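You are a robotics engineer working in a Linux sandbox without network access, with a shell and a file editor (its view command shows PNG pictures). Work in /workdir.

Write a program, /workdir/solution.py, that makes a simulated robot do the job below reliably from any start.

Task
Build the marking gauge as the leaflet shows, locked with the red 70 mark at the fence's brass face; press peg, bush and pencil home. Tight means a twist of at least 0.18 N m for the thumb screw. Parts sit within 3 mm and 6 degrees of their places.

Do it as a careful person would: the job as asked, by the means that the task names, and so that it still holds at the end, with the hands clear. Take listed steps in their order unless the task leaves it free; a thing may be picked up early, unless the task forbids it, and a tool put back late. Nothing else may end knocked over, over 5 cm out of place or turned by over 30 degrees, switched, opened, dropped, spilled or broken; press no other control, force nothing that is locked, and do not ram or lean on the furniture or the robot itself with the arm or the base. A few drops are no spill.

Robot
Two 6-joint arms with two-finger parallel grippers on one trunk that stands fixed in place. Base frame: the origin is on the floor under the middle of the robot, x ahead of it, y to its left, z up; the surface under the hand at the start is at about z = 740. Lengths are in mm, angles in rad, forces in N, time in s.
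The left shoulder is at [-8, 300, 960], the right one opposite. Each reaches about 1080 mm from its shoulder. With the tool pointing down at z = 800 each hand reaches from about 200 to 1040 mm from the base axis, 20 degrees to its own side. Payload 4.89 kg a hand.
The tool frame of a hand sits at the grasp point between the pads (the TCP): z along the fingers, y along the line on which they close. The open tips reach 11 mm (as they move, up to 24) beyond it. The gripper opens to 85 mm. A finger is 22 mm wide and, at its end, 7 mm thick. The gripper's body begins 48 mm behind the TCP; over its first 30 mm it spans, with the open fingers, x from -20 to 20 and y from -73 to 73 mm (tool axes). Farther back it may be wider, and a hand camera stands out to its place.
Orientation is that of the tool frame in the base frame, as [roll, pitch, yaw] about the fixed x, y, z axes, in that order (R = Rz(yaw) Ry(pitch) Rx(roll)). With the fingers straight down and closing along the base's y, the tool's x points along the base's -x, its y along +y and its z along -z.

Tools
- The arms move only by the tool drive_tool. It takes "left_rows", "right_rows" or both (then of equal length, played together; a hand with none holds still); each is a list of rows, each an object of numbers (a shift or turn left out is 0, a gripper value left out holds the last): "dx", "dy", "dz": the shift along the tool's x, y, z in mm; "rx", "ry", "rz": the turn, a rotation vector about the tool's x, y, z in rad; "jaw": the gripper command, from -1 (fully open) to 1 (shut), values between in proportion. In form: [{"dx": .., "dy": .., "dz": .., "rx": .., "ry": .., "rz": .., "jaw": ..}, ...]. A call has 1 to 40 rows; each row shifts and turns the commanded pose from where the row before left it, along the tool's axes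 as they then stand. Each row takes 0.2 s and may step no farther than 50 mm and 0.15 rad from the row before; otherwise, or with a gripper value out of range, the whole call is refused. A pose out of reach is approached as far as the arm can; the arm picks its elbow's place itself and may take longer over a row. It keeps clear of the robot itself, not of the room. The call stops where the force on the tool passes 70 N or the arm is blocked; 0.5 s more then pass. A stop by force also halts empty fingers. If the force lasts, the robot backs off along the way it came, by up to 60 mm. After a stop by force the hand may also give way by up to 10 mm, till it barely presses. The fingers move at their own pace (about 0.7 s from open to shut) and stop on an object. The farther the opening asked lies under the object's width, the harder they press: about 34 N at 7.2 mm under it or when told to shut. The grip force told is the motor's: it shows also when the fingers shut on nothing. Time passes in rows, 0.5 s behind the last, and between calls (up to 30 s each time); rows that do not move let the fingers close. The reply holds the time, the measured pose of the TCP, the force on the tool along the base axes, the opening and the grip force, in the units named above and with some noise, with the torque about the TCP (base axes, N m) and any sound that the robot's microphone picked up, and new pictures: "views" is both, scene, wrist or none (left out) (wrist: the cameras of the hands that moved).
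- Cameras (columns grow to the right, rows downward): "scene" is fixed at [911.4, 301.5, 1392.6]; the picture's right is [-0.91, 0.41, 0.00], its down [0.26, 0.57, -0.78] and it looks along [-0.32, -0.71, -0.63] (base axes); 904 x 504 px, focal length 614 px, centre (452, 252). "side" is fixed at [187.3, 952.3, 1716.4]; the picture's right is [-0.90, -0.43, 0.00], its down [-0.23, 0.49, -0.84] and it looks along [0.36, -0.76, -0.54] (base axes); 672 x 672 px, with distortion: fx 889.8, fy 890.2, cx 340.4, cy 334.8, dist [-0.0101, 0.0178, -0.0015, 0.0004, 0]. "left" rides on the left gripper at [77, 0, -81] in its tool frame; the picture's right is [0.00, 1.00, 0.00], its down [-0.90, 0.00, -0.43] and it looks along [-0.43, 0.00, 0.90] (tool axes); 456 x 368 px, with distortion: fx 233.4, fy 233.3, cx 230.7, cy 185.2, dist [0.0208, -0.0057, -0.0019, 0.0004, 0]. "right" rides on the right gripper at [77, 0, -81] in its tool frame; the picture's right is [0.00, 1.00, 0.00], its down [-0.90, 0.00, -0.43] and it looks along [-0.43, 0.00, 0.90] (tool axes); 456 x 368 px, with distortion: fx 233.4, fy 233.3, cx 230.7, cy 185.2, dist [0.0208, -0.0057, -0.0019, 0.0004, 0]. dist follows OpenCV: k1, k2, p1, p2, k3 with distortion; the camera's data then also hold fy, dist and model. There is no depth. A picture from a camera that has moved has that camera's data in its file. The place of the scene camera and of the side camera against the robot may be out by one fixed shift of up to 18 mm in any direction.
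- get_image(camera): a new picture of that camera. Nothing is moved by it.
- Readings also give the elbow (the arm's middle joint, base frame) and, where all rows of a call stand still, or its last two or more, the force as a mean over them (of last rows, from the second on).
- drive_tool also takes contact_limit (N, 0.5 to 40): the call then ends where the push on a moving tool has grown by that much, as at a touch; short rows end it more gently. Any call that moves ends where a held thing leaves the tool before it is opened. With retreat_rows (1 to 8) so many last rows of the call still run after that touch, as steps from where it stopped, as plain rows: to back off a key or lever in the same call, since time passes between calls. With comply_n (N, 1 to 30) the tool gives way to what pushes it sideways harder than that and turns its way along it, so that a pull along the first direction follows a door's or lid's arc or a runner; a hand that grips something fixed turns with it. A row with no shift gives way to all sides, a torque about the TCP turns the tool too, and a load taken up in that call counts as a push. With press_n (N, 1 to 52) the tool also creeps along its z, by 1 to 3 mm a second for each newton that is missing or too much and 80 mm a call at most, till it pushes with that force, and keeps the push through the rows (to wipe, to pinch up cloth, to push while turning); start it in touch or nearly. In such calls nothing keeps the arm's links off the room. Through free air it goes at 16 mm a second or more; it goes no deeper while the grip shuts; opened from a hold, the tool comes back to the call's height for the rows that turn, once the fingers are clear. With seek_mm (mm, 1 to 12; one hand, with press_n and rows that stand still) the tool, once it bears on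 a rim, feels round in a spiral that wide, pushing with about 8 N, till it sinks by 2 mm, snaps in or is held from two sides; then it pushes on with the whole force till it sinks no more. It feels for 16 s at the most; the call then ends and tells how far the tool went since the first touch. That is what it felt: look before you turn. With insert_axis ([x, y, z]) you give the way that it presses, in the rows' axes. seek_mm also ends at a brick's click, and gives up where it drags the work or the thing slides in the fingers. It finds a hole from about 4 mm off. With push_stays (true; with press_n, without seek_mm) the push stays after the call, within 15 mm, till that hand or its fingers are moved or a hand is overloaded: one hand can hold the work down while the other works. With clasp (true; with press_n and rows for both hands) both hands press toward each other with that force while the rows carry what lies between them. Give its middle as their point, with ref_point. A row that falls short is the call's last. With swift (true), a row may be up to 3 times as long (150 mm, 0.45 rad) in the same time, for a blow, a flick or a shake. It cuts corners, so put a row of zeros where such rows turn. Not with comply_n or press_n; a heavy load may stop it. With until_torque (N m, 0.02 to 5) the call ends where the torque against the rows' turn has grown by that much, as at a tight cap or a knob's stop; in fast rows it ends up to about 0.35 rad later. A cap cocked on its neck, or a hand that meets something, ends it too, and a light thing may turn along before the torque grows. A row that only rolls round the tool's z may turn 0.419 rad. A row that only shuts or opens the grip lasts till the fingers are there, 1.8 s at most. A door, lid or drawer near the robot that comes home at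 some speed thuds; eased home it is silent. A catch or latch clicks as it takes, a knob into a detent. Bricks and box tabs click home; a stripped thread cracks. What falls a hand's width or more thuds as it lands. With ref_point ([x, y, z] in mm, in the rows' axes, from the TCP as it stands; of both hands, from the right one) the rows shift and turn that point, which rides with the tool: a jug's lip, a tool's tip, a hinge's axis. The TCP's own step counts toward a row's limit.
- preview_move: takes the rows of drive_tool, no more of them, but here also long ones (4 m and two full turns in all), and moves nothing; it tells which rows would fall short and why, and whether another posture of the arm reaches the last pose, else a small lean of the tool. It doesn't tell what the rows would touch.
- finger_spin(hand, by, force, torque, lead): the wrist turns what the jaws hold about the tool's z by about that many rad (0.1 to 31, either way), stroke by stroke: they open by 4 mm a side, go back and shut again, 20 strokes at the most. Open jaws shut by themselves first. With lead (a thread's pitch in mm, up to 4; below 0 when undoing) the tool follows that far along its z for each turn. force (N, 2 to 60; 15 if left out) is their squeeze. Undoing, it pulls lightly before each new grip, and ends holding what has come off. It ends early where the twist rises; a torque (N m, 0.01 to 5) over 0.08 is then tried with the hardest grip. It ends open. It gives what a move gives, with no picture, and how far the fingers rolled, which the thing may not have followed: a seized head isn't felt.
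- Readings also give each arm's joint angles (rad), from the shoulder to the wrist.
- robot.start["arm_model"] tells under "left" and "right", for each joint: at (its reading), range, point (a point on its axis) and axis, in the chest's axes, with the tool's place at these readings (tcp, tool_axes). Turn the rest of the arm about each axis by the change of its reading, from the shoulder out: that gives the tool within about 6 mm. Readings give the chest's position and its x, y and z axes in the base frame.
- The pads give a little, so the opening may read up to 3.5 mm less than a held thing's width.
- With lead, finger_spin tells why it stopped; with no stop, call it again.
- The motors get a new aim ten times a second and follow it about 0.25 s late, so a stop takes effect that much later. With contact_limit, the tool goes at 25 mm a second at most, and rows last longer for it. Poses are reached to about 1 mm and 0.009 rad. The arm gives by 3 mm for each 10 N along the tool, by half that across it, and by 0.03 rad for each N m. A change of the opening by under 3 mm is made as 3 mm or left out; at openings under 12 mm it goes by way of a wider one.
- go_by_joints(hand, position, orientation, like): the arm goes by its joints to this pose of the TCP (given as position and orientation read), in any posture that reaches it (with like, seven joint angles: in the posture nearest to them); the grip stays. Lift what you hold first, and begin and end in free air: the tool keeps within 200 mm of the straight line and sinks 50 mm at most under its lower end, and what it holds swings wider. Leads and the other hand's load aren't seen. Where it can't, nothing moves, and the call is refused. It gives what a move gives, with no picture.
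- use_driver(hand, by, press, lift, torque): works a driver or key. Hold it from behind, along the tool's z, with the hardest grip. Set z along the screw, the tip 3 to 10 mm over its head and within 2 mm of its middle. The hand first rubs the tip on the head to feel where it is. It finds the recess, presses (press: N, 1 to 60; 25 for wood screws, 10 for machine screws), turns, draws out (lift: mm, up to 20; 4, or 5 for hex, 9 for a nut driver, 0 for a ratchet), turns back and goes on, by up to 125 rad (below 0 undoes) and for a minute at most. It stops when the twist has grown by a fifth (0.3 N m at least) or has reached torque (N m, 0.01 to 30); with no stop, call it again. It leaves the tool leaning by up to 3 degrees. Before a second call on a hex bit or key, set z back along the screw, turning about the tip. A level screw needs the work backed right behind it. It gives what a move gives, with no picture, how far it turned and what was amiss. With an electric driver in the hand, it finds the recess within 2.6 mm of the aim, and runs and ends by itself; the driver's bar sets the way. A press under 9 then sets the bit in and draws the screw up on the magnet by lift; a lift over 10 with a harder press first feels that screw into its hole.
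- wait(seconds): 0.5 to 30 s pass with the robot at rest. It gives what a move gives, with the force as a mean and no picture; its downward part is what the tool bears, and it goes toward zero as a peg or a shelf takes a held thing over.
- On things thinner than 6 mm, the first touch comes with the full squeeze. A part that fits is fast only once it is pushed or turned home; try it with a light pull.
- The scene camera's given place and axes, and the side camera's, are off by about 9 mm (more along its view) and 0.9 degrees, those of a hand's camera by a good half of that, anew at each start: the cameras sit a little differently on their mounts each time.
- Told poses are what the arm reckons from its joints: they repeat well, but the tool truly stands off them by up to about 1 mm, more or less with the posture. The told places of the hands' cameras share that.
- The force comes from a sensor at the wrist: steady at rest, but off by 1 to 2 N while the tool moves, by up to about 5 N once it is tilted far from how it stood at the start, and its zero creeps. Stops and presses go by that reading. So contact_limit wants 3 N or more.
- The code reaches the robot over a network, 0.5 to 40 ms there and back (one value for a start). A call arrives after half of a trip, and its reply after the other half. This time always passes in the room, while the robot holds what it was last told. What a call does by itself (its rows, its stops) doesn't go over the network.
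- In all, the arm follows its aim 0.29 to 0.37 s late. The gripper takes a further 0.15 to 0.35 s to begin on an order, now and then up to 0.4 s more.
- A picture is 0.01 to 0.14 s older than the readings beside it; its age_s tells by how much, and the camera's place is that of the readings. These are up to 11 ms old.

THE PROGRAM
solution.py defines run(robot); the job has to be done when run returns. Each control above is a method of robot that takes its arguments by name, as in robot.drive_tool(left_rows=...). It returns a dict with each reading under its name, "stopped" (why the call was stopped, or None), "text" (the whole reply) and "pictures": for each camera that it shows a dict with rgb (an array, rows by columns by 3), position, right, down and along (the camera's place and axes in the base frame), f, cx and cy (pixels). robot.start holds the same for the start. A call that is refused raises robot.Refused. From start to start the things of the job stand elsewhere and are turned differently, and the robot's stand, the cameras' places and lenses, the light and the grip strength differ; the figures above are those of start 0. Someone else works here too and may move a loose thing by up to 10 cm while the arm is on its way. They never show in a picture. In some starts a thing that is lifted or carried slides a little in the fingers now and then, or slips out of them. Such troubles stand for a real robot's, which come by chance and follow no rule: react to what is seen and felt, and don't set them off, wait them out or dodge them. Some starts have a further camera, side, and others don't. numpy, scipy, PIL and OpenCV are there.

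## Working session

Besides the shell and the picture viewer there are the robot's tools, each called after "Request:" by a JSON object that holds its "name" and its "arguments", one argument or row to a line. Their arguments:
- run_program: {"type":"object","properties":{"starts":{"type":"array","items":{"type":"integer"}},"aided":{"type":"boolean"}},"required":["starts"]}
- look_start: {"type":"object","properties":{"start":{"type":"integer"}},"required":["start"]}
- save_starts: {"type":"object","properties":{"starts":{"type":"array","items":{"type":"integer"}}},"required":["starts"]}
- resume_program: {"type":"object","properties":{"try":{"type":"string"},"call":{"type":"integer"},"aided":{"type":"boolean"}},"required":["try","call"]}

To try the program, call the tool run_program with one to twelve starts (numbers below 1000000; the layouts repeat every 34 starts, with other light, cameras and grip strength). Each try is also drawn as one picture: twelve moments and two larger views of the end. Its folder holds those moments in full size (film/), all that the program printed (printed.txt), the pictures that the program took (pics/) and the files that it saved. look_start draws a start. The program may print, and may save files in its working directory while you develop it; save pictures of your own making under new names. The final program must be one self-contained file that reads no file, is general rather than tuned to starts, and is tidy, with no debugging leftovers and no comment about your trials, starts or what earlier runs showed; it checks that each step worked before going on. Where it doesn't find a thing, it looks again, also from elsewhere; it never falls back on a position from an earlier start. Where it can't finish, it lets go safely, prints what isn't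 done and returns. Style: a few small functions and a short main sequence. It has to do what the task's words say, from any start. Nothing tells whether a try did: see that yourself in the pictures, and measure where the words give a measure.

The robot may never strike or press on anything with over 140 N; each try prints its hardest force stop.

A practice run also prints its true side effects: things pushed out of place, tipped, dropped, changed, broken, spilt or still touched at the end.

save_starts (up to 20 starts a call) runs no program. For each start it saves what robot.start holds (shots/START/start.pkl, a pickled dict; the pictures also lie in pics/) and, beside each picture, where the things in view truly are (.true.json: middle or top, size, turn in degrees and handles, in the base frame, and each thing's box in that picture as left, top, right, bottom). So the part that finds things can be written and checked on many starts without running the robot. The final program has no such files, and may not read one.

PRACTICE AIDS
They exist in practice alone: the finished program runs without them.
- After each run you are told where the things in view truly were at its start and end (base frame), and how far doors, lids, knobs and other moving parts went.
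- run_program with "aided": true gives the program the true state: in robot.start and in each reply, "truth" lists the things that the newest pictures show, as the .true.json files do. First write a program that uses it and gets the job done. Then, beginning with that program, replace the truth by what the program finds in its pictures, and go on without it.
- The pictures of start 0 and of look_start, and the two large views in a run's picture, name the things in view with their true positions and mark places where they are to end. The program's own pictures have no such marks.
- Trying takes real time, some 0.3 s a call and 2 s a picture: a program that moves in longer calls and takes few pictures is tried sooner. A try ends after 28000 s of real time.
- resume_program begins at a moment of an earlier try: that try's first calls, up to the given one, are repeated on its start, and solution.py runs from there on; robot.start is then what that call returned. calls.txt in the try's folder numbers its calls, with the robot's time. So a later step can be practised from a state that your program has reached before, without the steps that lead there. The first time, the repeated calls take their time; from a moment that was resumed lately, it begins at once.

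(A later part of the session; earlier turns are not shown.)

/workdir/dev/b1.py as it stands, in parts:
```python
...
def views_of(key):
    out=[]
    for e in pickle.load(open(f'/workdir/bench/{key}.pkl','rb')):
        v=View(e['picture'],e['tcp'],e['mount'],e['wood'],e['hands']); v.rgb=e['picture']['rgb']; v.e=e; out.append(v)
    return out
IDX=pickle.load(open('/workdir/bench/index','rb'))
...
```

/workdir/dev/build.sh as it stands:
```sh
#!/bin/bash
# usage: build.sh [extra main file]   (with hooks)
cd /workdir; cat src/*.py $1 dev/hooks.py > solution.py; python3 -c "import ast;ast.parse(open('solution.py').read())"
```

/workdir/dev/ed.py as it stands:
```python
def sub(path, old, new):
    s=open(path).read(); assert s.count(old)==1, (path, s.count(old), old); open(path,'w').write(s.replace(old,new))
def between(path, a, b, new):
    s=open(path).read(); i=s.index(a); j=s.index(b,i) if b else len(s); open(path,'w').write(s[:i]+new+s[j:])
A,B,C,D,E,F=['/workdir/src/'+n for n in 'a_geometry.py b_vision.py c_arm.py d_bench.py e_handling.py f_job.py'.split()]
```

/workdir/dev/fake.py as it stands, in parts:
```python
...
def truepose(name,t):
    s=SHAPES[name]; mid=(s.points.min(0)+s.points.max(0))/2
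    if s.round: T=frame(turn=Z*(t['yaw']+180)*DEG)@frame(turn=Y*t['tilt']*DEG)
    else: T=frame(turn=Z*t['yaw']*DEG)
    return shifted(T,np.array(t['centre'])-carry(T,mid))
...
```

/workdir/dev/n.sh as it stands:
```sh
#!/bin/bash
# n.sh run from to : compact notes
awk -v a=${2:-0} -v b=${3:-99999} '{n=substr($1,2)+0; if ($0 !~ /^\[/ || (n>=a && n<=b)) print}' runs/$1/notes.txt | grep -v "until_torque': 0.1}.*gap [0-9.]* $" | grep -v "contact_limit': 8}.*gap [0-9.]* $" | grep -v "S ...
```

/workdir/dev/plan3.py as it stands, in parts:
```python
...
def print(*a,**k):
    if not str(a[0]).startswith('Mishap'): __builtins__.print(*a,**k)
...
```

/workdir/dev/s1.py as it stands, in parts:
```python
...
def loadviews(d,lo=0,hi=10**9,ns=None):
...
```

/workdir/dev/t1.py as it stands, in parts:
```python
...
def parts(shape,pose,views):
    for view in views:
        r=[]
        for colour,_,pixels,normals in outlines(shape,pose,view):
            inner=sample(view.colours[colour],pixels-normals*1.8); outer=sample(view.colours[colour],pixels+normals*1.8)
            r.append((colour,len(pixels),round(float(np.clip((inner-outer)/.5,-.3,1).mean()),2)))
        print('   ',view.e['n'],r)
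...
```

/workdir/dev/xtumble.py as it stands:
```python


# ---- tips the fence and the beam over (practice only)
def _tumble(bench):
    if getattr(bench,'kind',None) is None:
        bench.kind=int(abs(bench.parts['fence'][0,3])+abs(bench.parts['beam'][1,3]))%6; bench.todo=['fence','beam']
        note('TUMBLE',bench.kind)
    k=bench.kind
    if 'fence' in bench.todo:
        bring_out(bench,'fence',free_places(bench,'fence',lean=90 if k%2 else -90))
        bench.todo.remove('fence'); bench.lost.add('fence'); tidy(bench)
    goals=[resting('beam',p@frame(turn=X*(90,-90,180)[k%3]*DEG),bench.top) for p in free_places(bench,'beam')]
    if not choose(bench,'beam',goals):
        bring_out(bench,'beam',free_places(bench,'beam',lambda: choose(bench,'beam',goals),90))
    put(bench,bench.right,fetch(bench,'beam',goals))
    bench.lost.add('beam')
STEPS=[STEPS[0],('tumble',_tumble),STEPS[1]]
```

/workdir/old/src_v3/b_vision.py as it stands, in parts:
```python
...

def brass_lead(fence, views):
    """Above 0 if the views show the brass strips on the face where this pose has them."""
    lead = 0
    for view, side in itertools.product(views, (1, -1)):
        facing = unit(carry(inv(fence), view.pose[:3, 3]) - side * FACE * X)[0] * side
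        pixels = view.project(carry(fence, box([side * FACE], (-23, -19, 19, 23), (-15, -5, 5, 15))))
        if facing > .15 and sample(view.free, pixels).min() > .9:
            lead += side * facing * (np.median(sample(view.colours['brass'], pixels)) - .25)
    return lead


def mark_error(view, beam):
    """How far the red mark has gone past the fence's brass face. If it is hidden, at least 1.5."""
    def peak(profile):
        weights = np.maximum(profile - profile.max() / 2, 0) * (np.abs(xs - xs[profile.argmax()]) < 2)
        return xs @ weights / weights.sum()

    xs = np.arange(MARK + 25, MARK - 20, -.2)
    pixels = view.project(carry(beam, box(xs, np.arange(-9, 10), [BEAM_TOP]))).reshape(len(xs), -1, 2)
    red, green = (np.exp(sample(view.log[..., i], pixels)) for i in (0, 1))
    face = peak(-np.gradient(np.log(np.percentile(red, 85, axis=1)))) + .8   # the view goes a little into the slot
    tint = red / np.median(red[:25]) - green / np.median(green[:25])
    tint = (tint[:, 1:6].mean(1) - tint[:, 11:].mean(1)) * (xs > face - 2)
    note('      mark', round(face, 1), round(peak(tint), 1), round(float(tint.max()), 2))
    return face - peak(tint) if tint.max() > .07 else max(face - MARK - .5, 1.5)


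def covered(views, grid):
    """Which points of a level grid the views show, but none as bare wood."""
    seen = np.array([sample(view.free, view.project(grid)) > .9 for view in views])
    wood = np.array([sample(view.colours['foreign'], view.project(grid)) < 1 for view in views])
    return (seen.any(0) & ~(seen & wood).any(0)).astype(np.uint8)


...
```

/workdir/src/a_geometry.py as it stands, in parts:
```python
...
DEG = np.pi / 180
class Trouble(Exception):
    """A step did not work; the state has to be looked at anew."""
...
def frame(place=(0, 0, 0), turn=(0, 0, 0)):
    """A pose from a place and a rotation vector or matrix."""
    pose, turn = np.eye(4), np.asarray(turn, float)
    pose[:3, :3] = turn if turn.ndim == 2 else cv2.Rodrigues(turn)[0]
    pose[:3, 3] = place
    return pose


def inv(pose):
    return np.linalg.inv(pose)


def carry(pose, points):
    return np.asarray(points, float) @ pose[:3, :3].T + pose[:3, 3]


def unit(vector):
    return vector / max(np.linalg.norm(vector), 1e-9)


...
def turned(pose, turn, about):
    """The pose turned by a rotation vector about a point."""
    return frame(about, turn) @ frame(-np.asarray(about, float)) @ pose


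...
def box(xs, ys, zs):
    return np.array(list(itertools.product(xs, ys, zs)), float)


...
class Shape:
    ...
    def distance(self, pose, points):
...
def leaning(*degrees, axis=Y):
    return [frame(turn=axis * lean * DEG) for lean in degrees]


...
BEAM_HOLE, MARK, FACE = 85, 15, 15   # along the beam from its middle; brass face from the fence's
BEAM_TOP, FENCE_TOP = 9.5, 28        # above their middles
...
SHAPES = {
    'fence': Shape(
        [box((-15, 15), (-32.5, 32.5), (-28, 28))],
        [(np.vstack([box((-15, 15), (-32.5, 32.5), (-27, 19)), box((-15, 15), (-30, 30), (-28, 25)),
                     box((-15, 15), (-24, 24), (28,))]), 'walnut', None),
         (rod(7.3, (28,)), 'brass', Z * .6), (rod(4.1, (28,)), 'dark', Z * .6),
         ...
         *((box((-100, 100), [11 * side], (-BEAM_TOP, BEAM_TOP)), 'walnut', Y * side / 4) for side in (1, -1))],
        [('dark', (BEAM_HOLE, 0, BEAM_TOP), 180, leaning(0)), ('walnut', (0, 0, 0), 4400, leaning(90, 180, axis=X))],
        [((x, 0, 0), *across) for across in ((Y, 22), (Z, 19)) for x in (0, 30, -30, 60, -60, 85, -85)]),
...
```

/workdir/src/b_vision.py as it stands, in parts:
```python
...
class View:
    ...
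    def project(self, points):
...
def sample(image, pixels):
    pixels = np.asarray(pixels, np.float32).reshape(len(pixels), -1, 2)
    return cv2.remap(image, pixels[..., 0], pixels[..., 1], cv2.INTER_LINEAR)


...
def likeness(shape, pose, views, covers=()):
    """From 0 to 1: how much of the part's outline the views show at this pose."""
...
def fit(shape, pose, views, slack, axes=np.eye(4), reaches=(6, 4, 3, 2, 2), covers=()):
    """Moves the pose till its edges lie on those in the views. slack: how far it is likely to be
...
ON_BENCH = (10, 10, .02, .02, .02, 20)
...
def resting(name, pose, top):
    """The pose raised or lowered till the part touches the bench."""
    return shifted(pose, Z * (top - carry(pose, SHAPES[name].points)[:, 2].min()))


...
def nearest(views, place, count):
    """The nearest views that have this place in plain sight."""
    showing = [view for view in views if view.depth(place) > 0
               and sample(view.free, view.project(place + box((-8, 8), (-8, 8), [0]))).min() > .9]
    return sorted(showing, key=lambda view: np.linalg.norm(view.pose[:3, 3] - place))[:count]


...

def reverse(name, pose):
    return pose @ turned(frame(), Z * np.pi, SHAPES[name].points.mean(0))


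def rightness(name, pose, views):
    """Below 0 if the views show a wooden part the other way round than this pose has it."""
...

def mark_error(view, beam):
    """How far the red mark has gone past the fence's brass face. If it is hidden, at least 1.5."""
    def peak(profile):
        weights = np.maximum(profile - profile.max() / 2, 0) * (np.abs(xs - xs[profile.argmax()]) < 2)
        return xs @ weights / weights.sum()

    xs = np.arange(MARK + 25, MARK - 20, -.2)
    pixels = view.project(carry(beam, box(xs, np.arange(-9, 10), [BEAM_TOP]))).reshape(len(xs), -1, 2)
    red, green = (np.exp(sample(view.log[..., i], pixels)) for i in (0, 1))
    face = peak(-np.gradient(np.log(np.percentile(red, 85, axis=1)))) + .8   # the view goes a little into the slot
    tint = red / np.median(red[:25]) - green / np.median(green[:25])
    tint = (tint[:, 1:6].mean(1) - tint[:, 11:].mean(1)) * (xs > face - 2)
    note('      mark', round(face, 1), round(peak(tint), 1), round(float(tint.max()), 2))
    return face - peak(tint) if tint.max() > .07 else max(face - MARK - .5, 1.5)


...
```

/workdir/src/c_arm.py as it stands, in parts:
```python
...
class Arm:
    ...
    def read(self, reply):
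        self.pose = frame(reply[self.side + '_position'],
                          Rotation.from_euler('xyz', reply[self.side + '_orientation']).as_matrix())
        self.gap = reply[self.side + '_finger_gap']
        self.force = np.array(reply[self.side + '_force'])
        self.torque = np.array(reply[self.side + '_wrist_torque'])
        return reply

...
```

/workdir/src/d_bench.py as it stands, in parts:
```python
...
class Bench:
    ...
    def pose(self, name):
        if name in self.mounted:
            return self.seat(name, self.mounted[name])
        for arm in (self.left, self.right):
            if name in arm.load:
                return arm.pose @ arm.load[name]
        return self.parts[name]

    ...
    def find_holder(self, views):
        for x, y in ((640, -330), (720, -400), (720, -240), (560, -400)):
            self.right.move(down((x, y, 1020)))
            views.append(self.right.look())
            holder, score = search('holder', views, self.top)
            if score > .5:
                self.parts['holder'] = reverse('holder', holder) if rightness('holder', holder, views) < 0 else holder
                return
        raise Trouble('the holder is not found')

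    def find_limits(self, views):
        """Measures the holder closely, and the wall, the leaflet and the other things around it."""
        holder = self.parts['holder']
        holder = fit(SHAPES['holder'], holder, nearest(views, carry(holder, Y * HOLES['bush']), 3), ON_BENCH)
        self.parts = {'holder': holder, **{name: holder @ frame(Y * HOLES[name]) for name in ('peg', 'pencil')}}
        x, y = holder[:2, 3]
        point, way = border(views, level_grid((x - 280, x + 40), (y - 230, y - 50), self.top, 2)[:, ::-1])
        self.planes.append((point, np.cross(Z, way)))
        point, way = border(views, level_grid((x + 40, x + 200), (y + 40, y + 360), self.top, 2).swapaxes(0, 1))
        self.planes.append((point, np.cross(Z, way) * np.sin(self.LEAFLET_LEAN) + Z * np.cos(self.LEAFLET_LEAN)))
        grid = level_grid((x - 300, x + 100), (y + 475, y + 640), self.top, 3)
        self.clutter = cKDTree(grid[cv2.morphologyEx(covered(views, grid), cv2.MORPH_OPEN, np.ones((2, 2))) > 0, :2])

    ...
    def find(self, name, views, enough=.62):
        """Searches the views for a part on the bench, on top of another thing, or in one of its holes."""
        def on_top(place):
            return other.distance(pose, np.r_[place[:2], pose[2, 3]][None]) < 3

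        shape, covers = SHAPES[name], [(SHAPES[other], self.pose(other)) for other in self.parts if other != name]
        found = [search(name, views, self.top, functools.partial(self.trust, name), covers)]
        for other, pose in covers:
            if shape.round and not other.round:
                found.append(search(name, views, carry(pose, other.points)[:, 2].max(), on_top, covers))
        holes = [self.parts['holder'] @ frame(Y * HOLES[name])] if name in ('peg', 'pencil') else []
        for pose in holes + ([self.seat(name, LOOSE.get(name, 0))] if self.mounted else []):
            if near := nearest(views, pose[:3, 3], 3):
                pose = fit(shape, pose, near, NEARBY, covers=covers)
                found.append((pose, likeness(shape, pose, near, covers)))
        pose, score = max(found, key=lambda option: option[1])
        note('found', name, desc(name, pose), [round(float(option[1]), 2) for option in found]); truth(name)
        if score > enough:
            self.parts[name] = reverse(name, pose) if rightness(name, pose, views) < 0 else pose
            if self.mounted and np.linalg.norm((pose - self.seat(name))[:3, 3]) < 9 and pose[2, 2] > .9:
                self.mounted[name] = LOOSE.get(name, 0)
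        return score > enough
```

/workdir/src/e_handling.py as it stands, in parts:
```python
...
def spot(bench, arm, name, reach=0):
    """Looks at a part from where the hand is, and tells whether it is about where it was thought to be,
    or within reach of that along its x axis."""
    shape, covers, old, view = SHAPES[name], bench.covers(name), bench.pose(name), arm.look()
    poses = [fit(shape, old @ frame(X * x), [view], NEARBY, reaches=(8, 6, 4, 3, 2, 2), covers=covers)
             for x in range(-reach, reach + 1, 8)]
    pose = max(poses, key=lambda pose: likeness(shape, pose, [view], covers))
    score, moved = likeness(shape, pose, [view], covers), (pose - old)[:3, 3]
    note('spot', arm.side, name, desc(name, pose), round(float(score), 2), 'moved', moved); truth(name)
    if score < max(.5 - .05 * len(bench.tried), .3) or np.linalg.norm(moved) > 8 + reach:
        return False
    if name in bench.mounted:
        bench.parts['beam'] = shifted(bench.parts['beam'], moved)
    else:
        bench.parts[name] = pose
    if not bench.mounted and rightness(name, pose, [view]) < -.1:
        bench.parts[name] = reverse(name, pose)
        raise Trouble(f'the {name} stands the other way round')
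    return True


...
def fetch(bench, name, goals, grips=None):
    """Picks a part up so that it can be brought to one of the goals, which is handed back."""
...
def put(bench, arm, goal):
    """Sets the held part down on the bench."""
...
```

View /tmp/b.png

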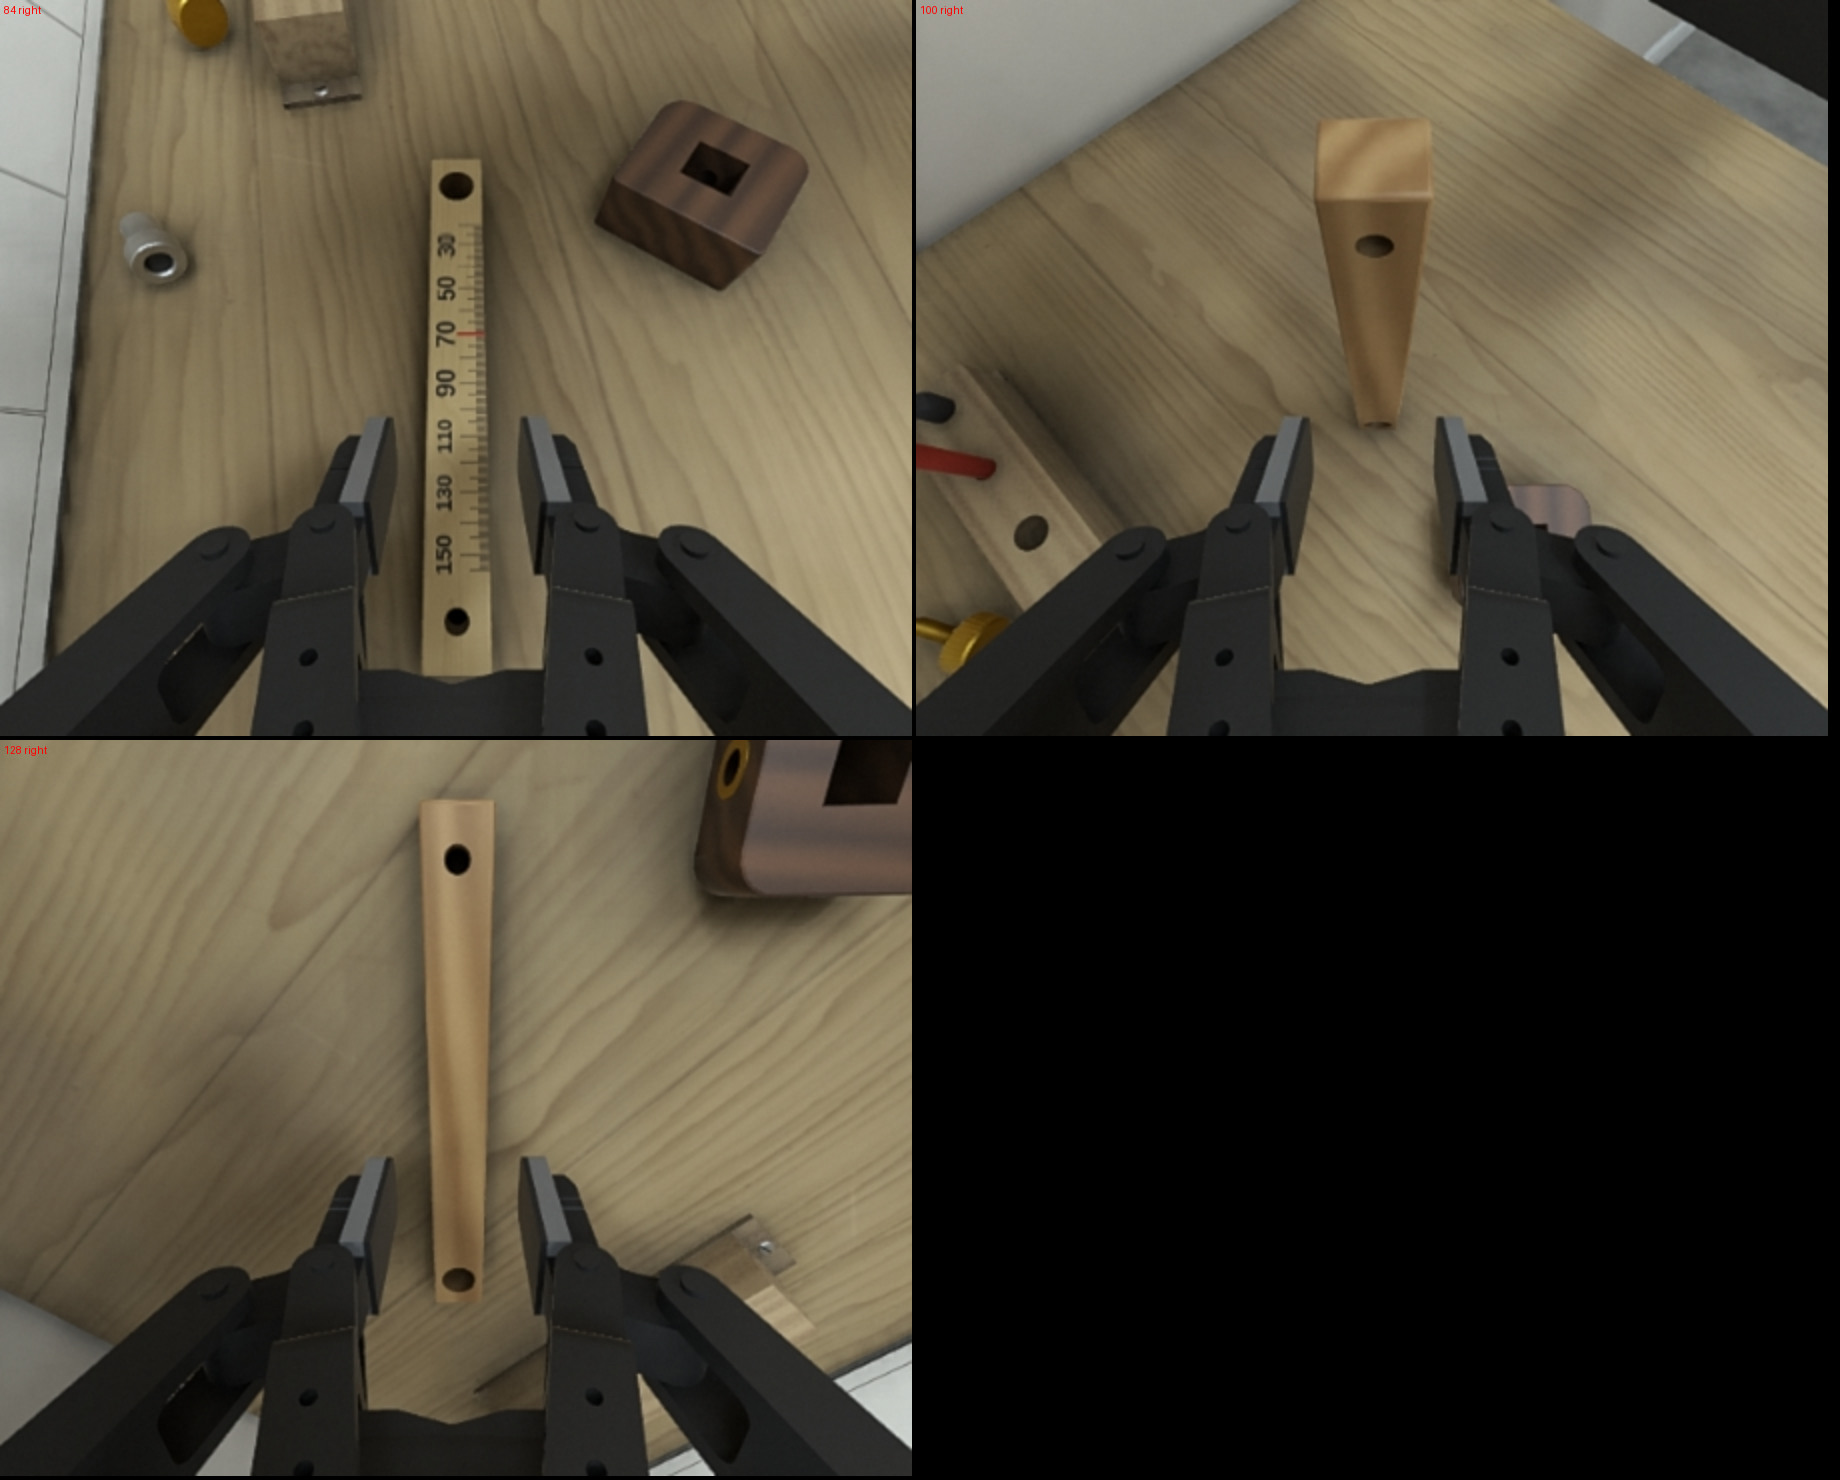

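View /tmp/a.png

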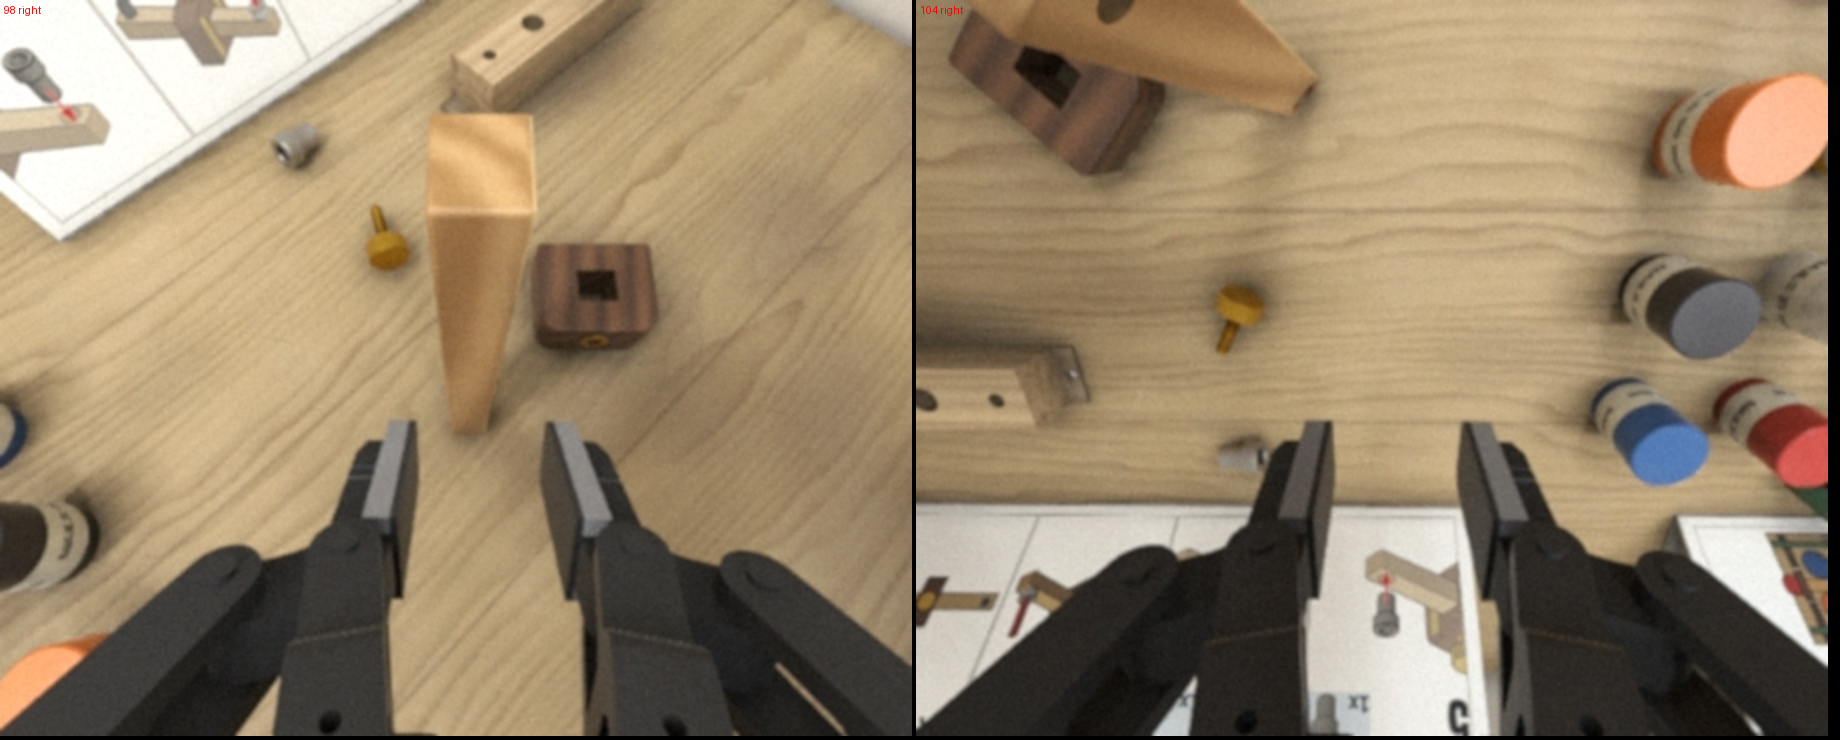

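```bash
cd /workdir; export OMP_NUM_THREADS=1; cat > dev/t3.py <<'EOF'
__name__='x'
exec(open('/workdir/dev/b1.py').read())
exec(open('/workdir/dev/s1.py').read().split('\n',1)[1])
def stats(pose,V):
    out=[]
    for v in nearest(V,pose[:3,3],3):
        px=v.project(carry(pose,box(np.arange(-60,61,1.),(-6,-3,0,3,6),[BEAM_TOP]))); ok=sample(v.free,px)[:,0]>.9
        if ok.sum()<100: continue
        l=np.array([sample(v.log[...,i],px[ok])[:,0] for i in range(3)]).T-v.wood
        light=l.mean(1); out.append((np.median(l[:,0]-l[:,1]),np.median(l[:,1]-l[:,2]),np.percentile(light,80)-np.percentile(light,10),np.median(sample(v.colours['walnut'],px[ok]))))
    return out
R_=[]
for e in IDX:
    t=e['truth']
    if e['name']!='beam' or e['count']>9 or t['tilt']>10 or t['centre'][2]>752: continue
    V=views_of(e['key']); p=resting('beam',truepose('beam',t),V[0].e['top']); near=nearest(V,p[:3,3],3)
    if not near: continue
    R_+=stats(fit(SHAPES['beam'],p,near,ON_BENCH),V)
np.set_printoptions(precision=3)
print(len(R_)); print(np.percentile(R_,[0,1,5,50,95,99,100],axis=0))
for run,lo,hi in (('044_start149',118,165),('044_start147',95,145),('035_start42',97,131)):
    V=loadviews('runs/'+run,lo,hi); t=V[4].e['truth'].get('gauge beam'); print(run,t)
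    if not t: continue
    p=resting('beam',truepose('beam',t),V[0].e['top']); p=fit(SHAPES['beam'],p,nearest(V,p[:3,3],3),ON_BENCH)
    for v in V[:6]: print(v.e['n'],np.array(stats(p,[v])))
EOF
python3 dev/t3.py; W=150 dev/n.sh 044_start152 58 190| grep -v "get_image" | head -40
```

```text
263
[[-0.063 -0.036  0.242  0.   ]
 [-0.036 -0.028  0.25   0.   ]
 [-0.028 -0.013  0.289  0.   ]
 [-0.01   0.027  0.352  0.   ]
 [ 0.011  0.072  0.437  0.087]
 [ 0.018  0.085  0.716  0.132]
 [ 0.02   0.088  0.922  0.141]]
044_start149 {'name': 'gauge beam', 'centre': [575.0, -400.0, 749.0], 'size': [200.0, 22.0, 19.0], 'yaw': -46.0, 'tilt': 180, 'foot_top_z': [740.0, 759.0]}
119 [[0.078 0.056 0.223 0.52 ]]
121 [[0.1   0.119 0.233 0.664]]
123 [[0.111 0.136 0.27  0.74 ]]
125 [[0.087 0.092 0.218 0.579]]
128 [[0.111 0.133 0.303 0.743]]
143 []
044_start147 {'name': 'gauge beam', 'centre': [575.0, -401.0, 749.0], 'size': [200.0, 22.0, 19.0], 'yaw': -45.0, 'tilt': 180, 'foot_top_z': [740.0, 759.0]}
96 [[0.065 0.033 0.217 0.431]]
98 [[0.093 0.102 0.194 0.62 ]]
100 [[0.098 0.109 0.215 0.656]]
102 [[0.068 0.058 0.201 0.456]]
105 [[0.11  0.122 0.36  0.732]]
122 []
035_start42 {'name': 'gauge beam', 'centre': [595.0, -107.0, 749.0], 'size': [200.0, 22.0, 19.0], 'yaw': 96.0, 'tilt': 180, 'foot_top_z': [740.0, 759.0]}
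98 []
113 []
119 [[-0.009  0.001  0.126  0.   ]]
125 [[0.061 0.049 0.197 0.407]]
127 [[0.108 0.123 0.159 0.722]]
129 [[0.094 0.119 0.18  0.627]]
[60] spot right fence [ 609. -265.1 767.9] yaw 107.9 tilt 0 0.96 moved [ 0.2 -0.1 -0. ]
[60] TRUE fence [609, -265, 768] 108 0
[66] gripped right 65.9 of 65 [-2.3 0. 1.7]
[69] right {cl: 4} [614.3, -290.1, 760.8] F [-1, 0, 1.4] gap 65.9 stopped in row 11 (right hand): TOUCH
[80] found fence [ 624.3 -300.5 754.9] yaw -81.7 tilt 90 [0.77]
[80] TRUE fence [624, -300, 755] 135 90
[80] take beam hold [-7. 0. 15.5] width 22 along [-2.5 6.6 -7.1]
[83] spot right beam [ 697.4 -109.8 749.4] yaw 110.8 tilt 0 0.95 moved [ 0.2 0.3 -0. ]
[83] TRUE beam [697, -110, 749] 111 0
[87] gripped right 22 of 22 [ 2.6 -0.3 0.2]
[89] right {} [684.6, -130.2, 864.6] F [1.4, -0.9, -1] gap 0 heard: thud | stopped in row 8 (right hand): the held thing left the tool
[89] TROUBLE the beam has slipped out of the fingers
[100] found beam [ 692.3 -102.7 749.4] yaw 111.5 tilt 0 [0.98]
[100] TRUE beam [692, -103, 749] 111 0
[100] take beam hold [-7. 0. 15.5] width 22 along [-2.6 6.6 -7.1]
[103] spot right beam [ 692.5 -102.6 749.4] yaw 111.5 tilt 0 0.95 moved [ 0.2 0. -0. ]
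[103] TRUE beam [692, -103, 749] 111 0
[114] gripped right 22 of 22 [ 1.6 -1.2 -1.4]
[117] right {cl: 4} [614.2, -188.4, 847.1] F [-1.6, 0.1, 1.9] gap 22 stopped in row 12 (right hand): TOUCH
[119] take beam hold [-14.1 -14.1 -0. ] width 19 along [-5. -5. -7.1]
[122] spot right beam [ 624.9 -200. 839.9] yaw 135 tilt 90 0 moved [0. 0. 0.]
[122] TRUE beam [625, -199, 840] 134 90
[122] TROUBLE the beam is not where it was
[128] found beam [ 580.3 -276.4 749.4] yaw 59 tilt 180 [0.39]
[128] TRUE beam [625, -199, 840] 134 90
[144] found beam [629. 214.9 749.4] yaw 179.6 tilt 180 [0.56]
[144] TRUE beam [625, -199, 840] 134 90
[162] found beam [814.7 313.2 749.4] yaw 91.3 tilt 180 [0.62]
[162] TRUE beam [625, -199, 840] 134 90
[162] TROUBLE the beam is not found where it can be gripped
[164] found beam [232.8 -79.3 749.4] yaw 65.2 tilt 0 [0.24]
[164] TRUE beam [625, -199, 840] 134 90
[182] found beam [629.6 214.7 749.4] yaw 179.6 tilt 180 [0.57]
[182] TRUE beam [702, -271, 751] 124 90
```

```bash
cd /workdir; export OMP_NUM_THREADS=1; python3 - <<'EOF'
exec(open('dev/ed.py').read())
between(B,"def reverse(name, pose):","def mark_error(",'''def brass_lead(fence, views):
    """Above 0 if the views show the brass strips on the side where this pose of the fence has them."""
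    lead = 0
    for view, side in itertools.product(views, (1, -1)):
        facing = unit(carry(inv(fence), view.pose[:3, 3]) - side * FACE * X)[0] * side
        pixels = view.project(carry(fence, box([side * FACE], (-23, -19, 19, 23), (-15, -5, 5, 15))))
        if facing > .15 and sample(view.free, pixels).min() > .9:
            lead += side * facing * (np.median(sample(view.colours['brass'], pixels)) - .25)
    return lead


def shows_underside(beam, views):
    """Whether the face that is taken for the scale is the beam's plain one, which is redder."""
    face = carry(beam, box(np.arange(-60, 61, 3), (-5, 0, 5), [BEAM_TOP]))
    tints = [sample(view.colours['walnut'], pixels)[sample(view.free, pixels) > .9]
             for view in views for pixels in [view.project(face)] if beam[2, 2] > .7]
    return sum(map(len, tints)) > 30 and np.median(np.concatenate(tints)) > .28


def righted(name, pose, views, doubt=0):
    """The pose itself, unless the views show a wooden part the other way round or the other way up."""
    shape = SHAPES[name]
    if not shape.round:
        other = pose @ turned(frame(), Z * np.pi, shape.points.mean(0))
        if name == 'fence':
            lead = brass_lead(pose, views)
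        else:
            lead = likeness(shape, pose, views) - likeness(shape, other, views)
        pose = other if lead < -doubt else pose
    return pose @ frame(turn=X * np.pi) if name == 'beam' and shows_underside(pose, views) else pose


''')
sub(D,"reverse('holder', holder) if rightness('holder', holder, views) < 0 else holder","righted('holder', holder, views)")
sub(D,"reverse(name, pose) if rightness(name, pose, views) < 0 else pose","righted(name, pose, views)")
sub(E,"""    if not bench.mounted and rightness(name, pose, [view]) < -.1:
        bench.parts[name] = reverse(name, pose)
        raise Trouble(f'the {name} stands the other way round')
""","""    if not bench.mounted and (true := righted(name, pose, [view], .1)) is not pose:
        bench.parts[name] = true
        raise Trouble(f'the {name} stands the other way round')
""")
sub(A,"leaning(90, 180, axis=X)","leaning(90, axis=X)")
sub(D,"""        holder = self.parts['holder']
        if SHAPES['holder'].distance(holder, place[None]) < 0 or any((place - at) @ out < 0 for at, out in self.planes):
            return 0
        x, y, _ = place - holder[:3, 3]
        return""","""        holder = self.parts['holder']
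        x, y, _ = place - holder[:3, 3]
        beyond = y > 620 or any((place - point) @ normal < 0 for point, normal in self.planes)
        if beyond or SHAPES['holder'].distance(holder, place[None]) < 0:
            return 0
        return""")
EOF
grep -n "rightness\|reverse(" src/*.py dev/*.py | cut -c1-150
cat > dev/t4.py <<'EOF'
__name__='x'
exec(open('/workdir/dev/b1.py').read())
bad=0;n=0
for e in IDX:
    t=e['truth']
    if e['name']!='beam' or e['count']>9 or t['tilt']>10 or t['centre'][2]>752: continue
    V=views_of(e['key']); p=resting('beam',truepose('beam',t),V[0].e['top']); near=nearest(V,p[:3,3],3)
    if not near: continue
    p=fit(SHAPES['beam'],p,near,ON_BENCH); n+=1
    if righted('beam',p,V) is not p: print('changed',e['key'])
    for v in near:
        if shows_underside(p,[v]): print('single',e['key'])
print(n)
# close views of all debug runs
exec(open('/workdir/dev/s1.py').read().split('\n',1)[1])
import re
vals=[]
for d in sorted(glob.glob('runs/04[0-3]*')+glob.glob('runs/03[5-7]*')):
    if not os.path.exists(d+'/log.pkl'): continue
    L=[(int(m[1]),[float(x) for x in m[2].split()],float(m[3])) for m in re.finditer(r'\[(\d+) t\d+\] spot \w+ beam \[([^]]*)\] yaw (\S+) tilt 0.0 0\.[6-9]',open(d+'/notes.txt').read())]
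    L=[l for l in L if l[1][2]<755]
    for (k,c,yaw),v in zip(L,loadviews(d,ns=[l[0] for l in L]) if L else []):
        beam=frame(c,Z*yaw*DEG); px=v.project(carry(beam,box(np.arange(-60,61,3),(-5,0,5),[BEAM_TOP])))
        t=sample(v.colours['walnut'],px)[sample(v.free,px)>.9]; vals.append(np.median(t))
        if vals[-1]>.15: print(d,k,vals[-1])
print(len(vals),np.percentile(vals,[50,95,100]).tolist())
EOF
python3 dev/t4.py
```

```text
dev/rs.py:19:        T=pose_of(name,mid,yaw,tilt); o.append(f'{n}: {sc:.2f}->{likeness(SHAPES[name],T,[v]):.2f} r{rightness(name,T,[v]):.2f}')
dev/t1.py:19:    p,s=search('fence',V,top,lambda q: 500<q[0]<750 and -400<q[1]<-150); print(run,desc('fence',p),s,p[:3,2].round(2),rightness('fence',p
dev/t2.py:11:        print(run,V[0].e['n'],p[:3,3],round(float(s),2),p[:3,2].round(2),round(rightness('fence',p,V),2))
95
runs/035_start42 98 0.34450132
runs/035_start42 145 0.36318368
runs/035_start42 169 0.6201577
95 [0.0, 0.05111359395086758, 0.6201577186584473]
```

```bash
cd /workdir; python3 - <<'EOF'
s=open('dev/xtumble.py').read()
s=s.replace("""    put(bench,bench.right,fetch(bench,'beam',goals))
""","""    global spot
    keep=spot; spot=lambda *a: True
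    try: put(bench,bench.right,fetch(bench,'beam',goals))
    finally: spot=keep
""")
open('dev/xtumble.py','w').write(s)
EOF
dev/build.sh dev/xtumble.py
```

```text
(no output)
```

Request:
{"name": "run_program", "arguments": {
  "starts": [140,149,152,141],
  "aided": true
}}

```text
start 140: the program ran to its end; ended at 978 s after 755 calls; force stops 0; side effects: none; picture: runs/045_start140/film.png
truly, at the start (base frame, mm): gauge fence middle [697.0, -151.0, 768.0], turned 100.0 degrees; gauge beam middle [630.0, -421.0, 749.0], turned -30.0 degrees; thumb screw middle [747.0, -243.0, 753.0], turned -28.0 degrees; stop peg middle [785.0, -503.0, 775.0], turned -90.0 degrees; pencil bush middle [844.0, -250.0, 750.0], turned -80.0 degrees; pencil stub middle [784.0, -461.0, 786.0], turned -90.0 degrees; yellow nail tin middle [650.0, 80.0, 769.0], turned -130.0 degrees; handle knob middle [580.0, 40.0, 751.0], turned -90.0 degrees; orange nail tin middle [650.0, 2.0, 769.0], turned -113.0 degrees; white nail tin middle [728.0, 80.0, 769.0], turned -96.0 degrees; black nail tin middle [728.0, 2.0, 769.0], turned -79.0 degrees; tote floor middle [660.0, 270.0, 747.0], turned -90.0 degrees; red nail tin middle [806.0, 80.0, 769.0], turned -62.0 degrees; blue nail tin middle [806.0, 2.0, 769.0], turned -45.0 degrees; long divider middle [785.0, 240.0, 764.0], turned -90.0 degrees; tote side middle [825.0, 240.0, 764.0], turned -90.0 degrees
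truly, at the end (base frame, mm): gauge fence middle [625.0, -300.0, 755.0], turned -135.0 degrees; gauge beam middle [625.0, -200.0, 840.0], turned 138.0 degrees; thumb screw middle [747.0, -243.0, 753.0], turned -28.0 degrees; stop peg middle [785.0, -503.0, 775.0], turned -90.0 degrees; pencil bush middle [844.0, -250.0, 750.0], turned -80.0 degrees; pencil stub middle [784.0, -461.0, 786.0], turned -90.0 degrees; handle knob middle [580.0, 40.0, 751.0], turned -90.0 degrees; orange nail tin middle [650.0, 2.0, 769.0], turned -113.0 degrees; yellow nail tin middle [650.0, 80.0, 769.0], turned -130.0 degrees
Mishap: the beam is not where it was.
Mishap: the beam is not found where it can be gripped.
Mishap: the fence or the beam is not found.
Mishap: the fence or the beam is not found.
Mishap: the fence or the beam is not found.
Mishap: the fence or the beam is not found.
Mishap: the fence or the beam is not found.
Mishap: the fence or the beam is not found.
Mishap: the fence or the beam is not found.
Mishap: the fence or the beam is not found.
Mishap: the fence or the beam is not found.
Mishap: the fence or the beam is not found.
Mishap: the fence or the beam is not found.
Mishap: the fence or the beam is not found.
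Not done: beam through the fence

start 149: the program ran to its end; ended at 963 s after 660 calls; force stops 0; side effects: none; picture: runs/045_start149/film.png
truly, at the start (base frame, mm): gauge fence middle [683.0, -345.0, 768.0], turned -41.0 degrees; gauge beam middle [694.0, -186.0, 749.0], turned -100.0 degrees; thumb screw middle [799.0, -417.0, 753.0], turned -60.0 degrees; stop peg middle [735.0, -503.0, 775.0], turned -90.0 degrees; pencil bush middle [816.0, -270.0, 750.0], turned -63.0 degrees; pencil stub middle [734.0, -460.0, 786.0], turned -90.0 degrees; orange nail tin middle [600.0, 2.0, 769.0], turned -113.0 degrees; yellow nail tin middle [600.0, 80.0, 769.0], turned -130.0 degrees; handle knob middle [530.0, 40.0, 751.0], turned -90.0 degrees; black nail tin middle [678.0, 2.0, 769.0], turned -79.0 degrees; white nail tin middle [678.0, 80.0, 769.0], turned -96.0 degrees; blue nail tin middle [756.0, 2.0, 769.0], turned -45.0 degrees; red nail tin middle [756.0, 80.0, 769.0], turned -62.0 degrees; tote floor middle [610.0, 270.0, 747.0], turned -90.0 degrees; long divider middle [735.0, 240.0, 764.0], turned -90.0 degrees; tote side middle [775.0, 240.0, 764.0], turned -90.0 degrees
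truly, at the end (base frame, mm): gauge fence middle [575.0, -250.0, 755.0], turned 45.0 degrees; gauge beam middle [575.0, -350.0, 840.0], turned 135.0 degrees; thumb screw middle [799.0, -417.0, 753.0], turned -60.0 degrees; stop peg middle [735.0, -503.0, 775.0], turned -90.0 degrees; pencil bush middle [818.0, -269.0, 750.0], turned -12.0 degrees; pencil stub middle [734.0, -460.0, 786.0], turned -90.0 degrees; handle knob middle [530.0, 40.0, 751.0], turned -90.0 degrees; orange nail tin middle [600.0, 2.0, 769.0], turned -113.0 degrees; yellow nail tin middle [600.0, 80.0, 769.0], turned -130.0 degrees
Mishap: the beam is not where it was.
Mishap: the beam is not where it was.
Mishap: the beam is not where it was.
Mishap: the beam is not where it was.
Mishap: the fence or the beam is not found.
Mishap: the fence or the beam is not found.
Mishap: the fence or the beam is not found.
Mishap: the beam is not found where it can be gripped.
Mishap: the fence or the beam is not found.
Mishap: the fence or the beam is not found.
Mishap: the fence or the beam is not found.
Mishap: the fence or the beam is not found.
Mishap: the fence or the beam is not found.
Mishap: the fence or the beam is not found.
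Not done: beam through the fence

start 152: the program ran to its end; ended at 279 s after 198 calls; force stops 0; side effects: none; picture: runs/045_start152/film.png
truly, at the start (base frame, mm): gauge fence middle [609.0, -265.0, 768.0], turned 108.0 degrees; gauge beam middle [697.0, -110.0, 749.0], turned 111.0 degrees; thumb screw middle [639.0, -413.0, 753.0], turned -87.0 degrees; stop peg middle [785.0, -453.0, 775.0], turned -90.0 degrees; pencil bush middle [709.0, -438.0, 750.0], turned -57.0 degrees; pencil stub middle [784.0, -410.0, 786.0], turned -90.0 degrees; orange nail tin middle [650.0, 52.0, 769.0], turned -113.0 degrees; handle knob middle [580.0, 90.0, 751.0], turned -90.0 degrees; yellow nail tin middle [650.0, 130.0, 769.0], turned -130.0 degrees; black nail tin middle [728.0, 52.0, 769.0], turned -79.0 degrees
truly, at the end (base frame, mm): gauge fence middle [609.0, -265.0, 768.0], turned 108.0 degrees; gauge beam middle [697.0, -110.0, 749.0], turned 111.0 degrees; thumb screw middle [639.0, -413.0, 753.0], turned -87.0 degrees; stop peg middle [785.0, -453.0, 775.0], turned -90.0 degrees; pencil bush middle [709.0, -438.0, 750.0], turned -57.0 degrees; pencil stub middle [784.0, -410.0, 786.0], turned -90.0 degrees; orange nail tin middle [650.0, 52.0, 769.0], turned -113.0 degrees; black nail tin middle [728.0, 52.0, 769.0], turned -79.0 degrees; blue nail tin middle [806.0, 52.0, 769.0], turned -45.0 degrees; marking gauge leaflet middle [982.0, -254.0, 873.0], turned -88.0 degrees; handle knob middle [580.0, 90.0, 751.0], turned -90.0 degrees; yellow nail tin middle [650.0, 130.0, 769.0], turned -130.0 degrees; white nail tin middle [728.0, 130.0, 769.0], turned -96.0 degrees; red nail tin middle [806.0, 130.0, 769.0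], turned -62.0 degrees
Mishap: the beam is not found where it can be gripped.
Mishap: the beam is not found where it can be gripped.
Mishap: the beam is not found where it can be gripped.
Mishap: the beam is not found where it can be gripped.
Mishap: the beam is not found where it can be gripped.
Mishap: the beam is not found where it can be gripped.
Mishap: the beam is not found where it can be gripped.
Mishap: the beam is not found where it can be gripped.
Mishap: the beam is not found where it can be gripped.
Mishap: the beam is not found where it can be gripped.
Mishap: the beam is not found where it can be gripped.
Mishap: the beam is not found where it can be gripped.
Mishap: the beam is not found where it can be gripped.
Mishap: the beam is not found where it can be gripped.
Not done: tumble; beam through the fence

start 141: the program ran to its end; ended at 300 s after 210 calls; force stops 0; side effects: none; picture: runs/045_start141/film.png
truly, at the start (base frame, mm): gauge fence middle [653.0, -179.0, 768.0], turned -65.0 degrees; gauge beam middle [763.0, -161.0, 749.0], turned 72.0 degrees; thumb screw middle [628.0, -414.0, 753.0], turned -15.0 degrees; stop peg middle [735.0, -453.0, 775.0], turned -90.0 degrees; pencil bush middle [757.0, -96.0, 754.0], turned 157.0 degrees; pencil stub middle [734.0, -410.0, 786.0], turned -90.0 degrees; orange nail tin middle [600.0, 52.0, 769.0], turned -113.0 degrees; yellow nail tin middle [600.0, 130.0, 769.0], turned -130.0 degrees; handle knob middle [530.0, 90.0, 751.0], turned -90.0 degrees; black nail tin middle [678.0, 52.0, 769.0], turned -79.0 degrees; white nail tin middle [678.0, 130.0, 769.0], turned -96.0 degrees; blue nail tin middle [756.0, 52.0, 769.0], turned -45.0 degrees; red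 nail tin middle [756.0, 130.0, 769.0], turned -62.0 degrees; tote floor middle [610.0, 320.0, 747.0], turned -90.0 degrees; long divider middle [735.0, 290.0, 764.0], turned -90.0 degrees; tote side middle [775.0, 290.0, 764.0], turned -90.0 degrees
truly, at the end (base frame, mm): gauge fence middle [575.0, -248.0, 755.0], turned 45.0 degrees; gauge beam middle [763.0, -161.0, 749.0], turned 72.0 degrees; thumb screw middle [628.0, -414.0, 753.0], turned -15.0 degrees; stop peg middle [735.0, -453.0, 775.0], turned -90.0 degrees; pencil bush middle [757.0, -96.0, 754.0], turned 157.0 degrees; pencil stub middle [734.0, -410.0, 786.0], turned -90.0 degrees; marking gauge leaflet middle [939.0, -267.0, 873.0], turned -91.0 degrees; orange nail tin middle [600.0, 52.0, 769.0], turned -113.0 degrees; black nail tin middle [678.0, 52.0, 769.0], turned -79.0 degrees; blue nail tin middle [756.0, 52.0, 769.0], turned -45.0 degrees; handle knob middle [530.0, 90.0, 751.0], turned -90.0 degrees; yellow nail tin middle [600.0, 130.0, 769.0], turned -130.0 degrees; white nail tin middle [678.0, 130.0, 769.0], turned -96.0 degrees
Mishap: the beam is not found where it can be gripped.
Mishap: the beam is not found where it can be gripped.
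Mishap: the beam is not found where it can be gripped.
Mishap: the beam is not found where it can be gripped.
Mishap: the beam is not found where it can be gripped.
Mishap: the beam is not found where it can be gripped.
Mishap: the beam is not found where it can be gripped.
Mishap: the beam is not found where it can be gripped.
Mishap: the beam is not found where it can be gripped.
Mishap: the beam is not found where it can be gripped.
Mishap: the beam is not found where it can be gripped.
Mishap: the beam is not found where it can be gripped.
Mishap: the beam is not found where it can be gripped.
Mishap: the beam is not found where it can be gripped.
Not done: tumble; beam through the fence
```

```bash
cd /workdir; for s in 140 149; do echo == $s; W=150 dev/n.sh 045_start$s 95 165| grep -v "get_image" | head -24; done
```

```text
== 140
[95] gripped right 22 of 22 [-1.5 3. -1.1]
[98] right {cl: 4} [613.9, -211, 846.7] F [0.1, 3.5, 0.4] gap 22 stopped in row 12 (right hand): TOUCH
[100] take beam hold [ -7. 0. -15.5] width 22 along [-5. -5. -7.1]
[106] gripped right 22 of 22 [-1.3 -2.1 -0.3]
[109] right {cl: 4} [579.3, -205.7, 764.6] F [0.3, 2.7, -0.1] gap 22 stopped in row 12 (right hand): TOUCH
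[111] STEP beam through the fence
[120] found beam [ 584.3 -200.4 750.1] yaw 45.1 tilt 0 [0.92]
[120] TRUE beam [585, -200, 749] 45 180
[120] take beam hold [ -7. 0. -15.5] width 22 along [ 5. 5. -7.1]
[123] spot right beam [ 586.2 -201.4 750.1] yaw 44.5 tilt 180 0.51 moved [ 1.8 -0.9 0. ]
[123] TRUE beam [585, -200, 749] 45 180
[127] gripped right 22 of 22 [-0.3 3.9 -0.9]
[130] right {cl: 4} [613.4, -188.7, 846.6] F [-1.8, 0.8, -0.8] gap 22 stopped in row 12 (right hand): TOUCH
[132] take beam hold [-7. 0. 15.5] width 22 along [-5. 5. -7.1]
[135] spot right beam [ 625.4 -200.2 840.6] yaw 13.8 tilt 90 0.22 moved [ 1.5 -0.2 -0. ]
[135] TRUE beam [625, -200, 840] 138 90
[135] TROUBLE the beam is not where it was
[141] found beam [781. 135.8 750.1] yaw -81 tilt 0 [0.33]
[141] TRUE beam [625, -200, 840] 138 90
[159] found beam [787.3 135.2 750.1] yaw -86.5 tilt 0 [0.39]
[159] TRUE beam [625, -200, 840] 138 90
== 149
[97] right {cl: 4} [563.8, -360.7, 848.2] F [0.9, -0.4, 0.9] gap 22.1 stopped in row 12 (right hand): TOUCH
[99] take beam hold [ -7. 0. -15.5] width 22 along [-5. -5. -7.1]
[110] gripped right 22.1 of 22 [0.3 0.3 0. ]
[113] right {cl: 4} [570.4, -396, 765.9] F [0.1, -0.8, 0] gap 22.1 stopped in row 11 (right hand): TOUCH
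[115] STEP beam through the fence
[124] found beam [ 574.6 -400.8 749.7] yaw -44.5 tilt 0 [0.95]
[124] TRUE beam [574, -400, 749] -45 180
[124] take beam hold [ -7. -0. -15.5] width 22 along [ 5. -5. -7.1]
[127] spot right beam [ 574. -400.9 749.7] yaw -45.5 tilt 180 0.32 moved [-0.7 -0. 0. ]
[127] TRUE beam [574, -400, 749] -45 180
[127] TROUBLE the beam is not where it was
[137] found beam [ 574.5 -400.5 749.7] yaw -44.6 tilt 0 [0.96]
[137] TRUE beam [574, -400, 749] -45 180
[137] take beam hold [ -7. 0. -15.5] width 22 along [ 5. -5. -7.1]
[140] spot right beam [ 573.7 -401.2 749.7] yaw -45.1 tilt 180 0.3 moved [-0.8 -0.7 0. ]
[140] TRUE beam [574, -400, 749] -45 180
[140] TROUBLE the beam is not where it was
[150] found beam [ 574.6 -400.5 749.7] yaw -44.6 tilt 0 [0.96]
[150] TRUE beam [574, -400, 749] -45 180
[150] take beam hold [-10. -0. -17.2] width 22 along [ 3.6 -3.5 -8.7]
[153] spot right beam [ 574.1 -401.1 749.7] yaw -45.3 tilt 180 0.34 moved [-0.5 -0.6 0. ]
[153] TRUE beam [574, -400, 749] -45 180
[153] TROUBLE the beam is not where it was
[163] found beam [ 574.7 -400.8 749.7] yaw -44.5 tilt 0 [0.95]
```

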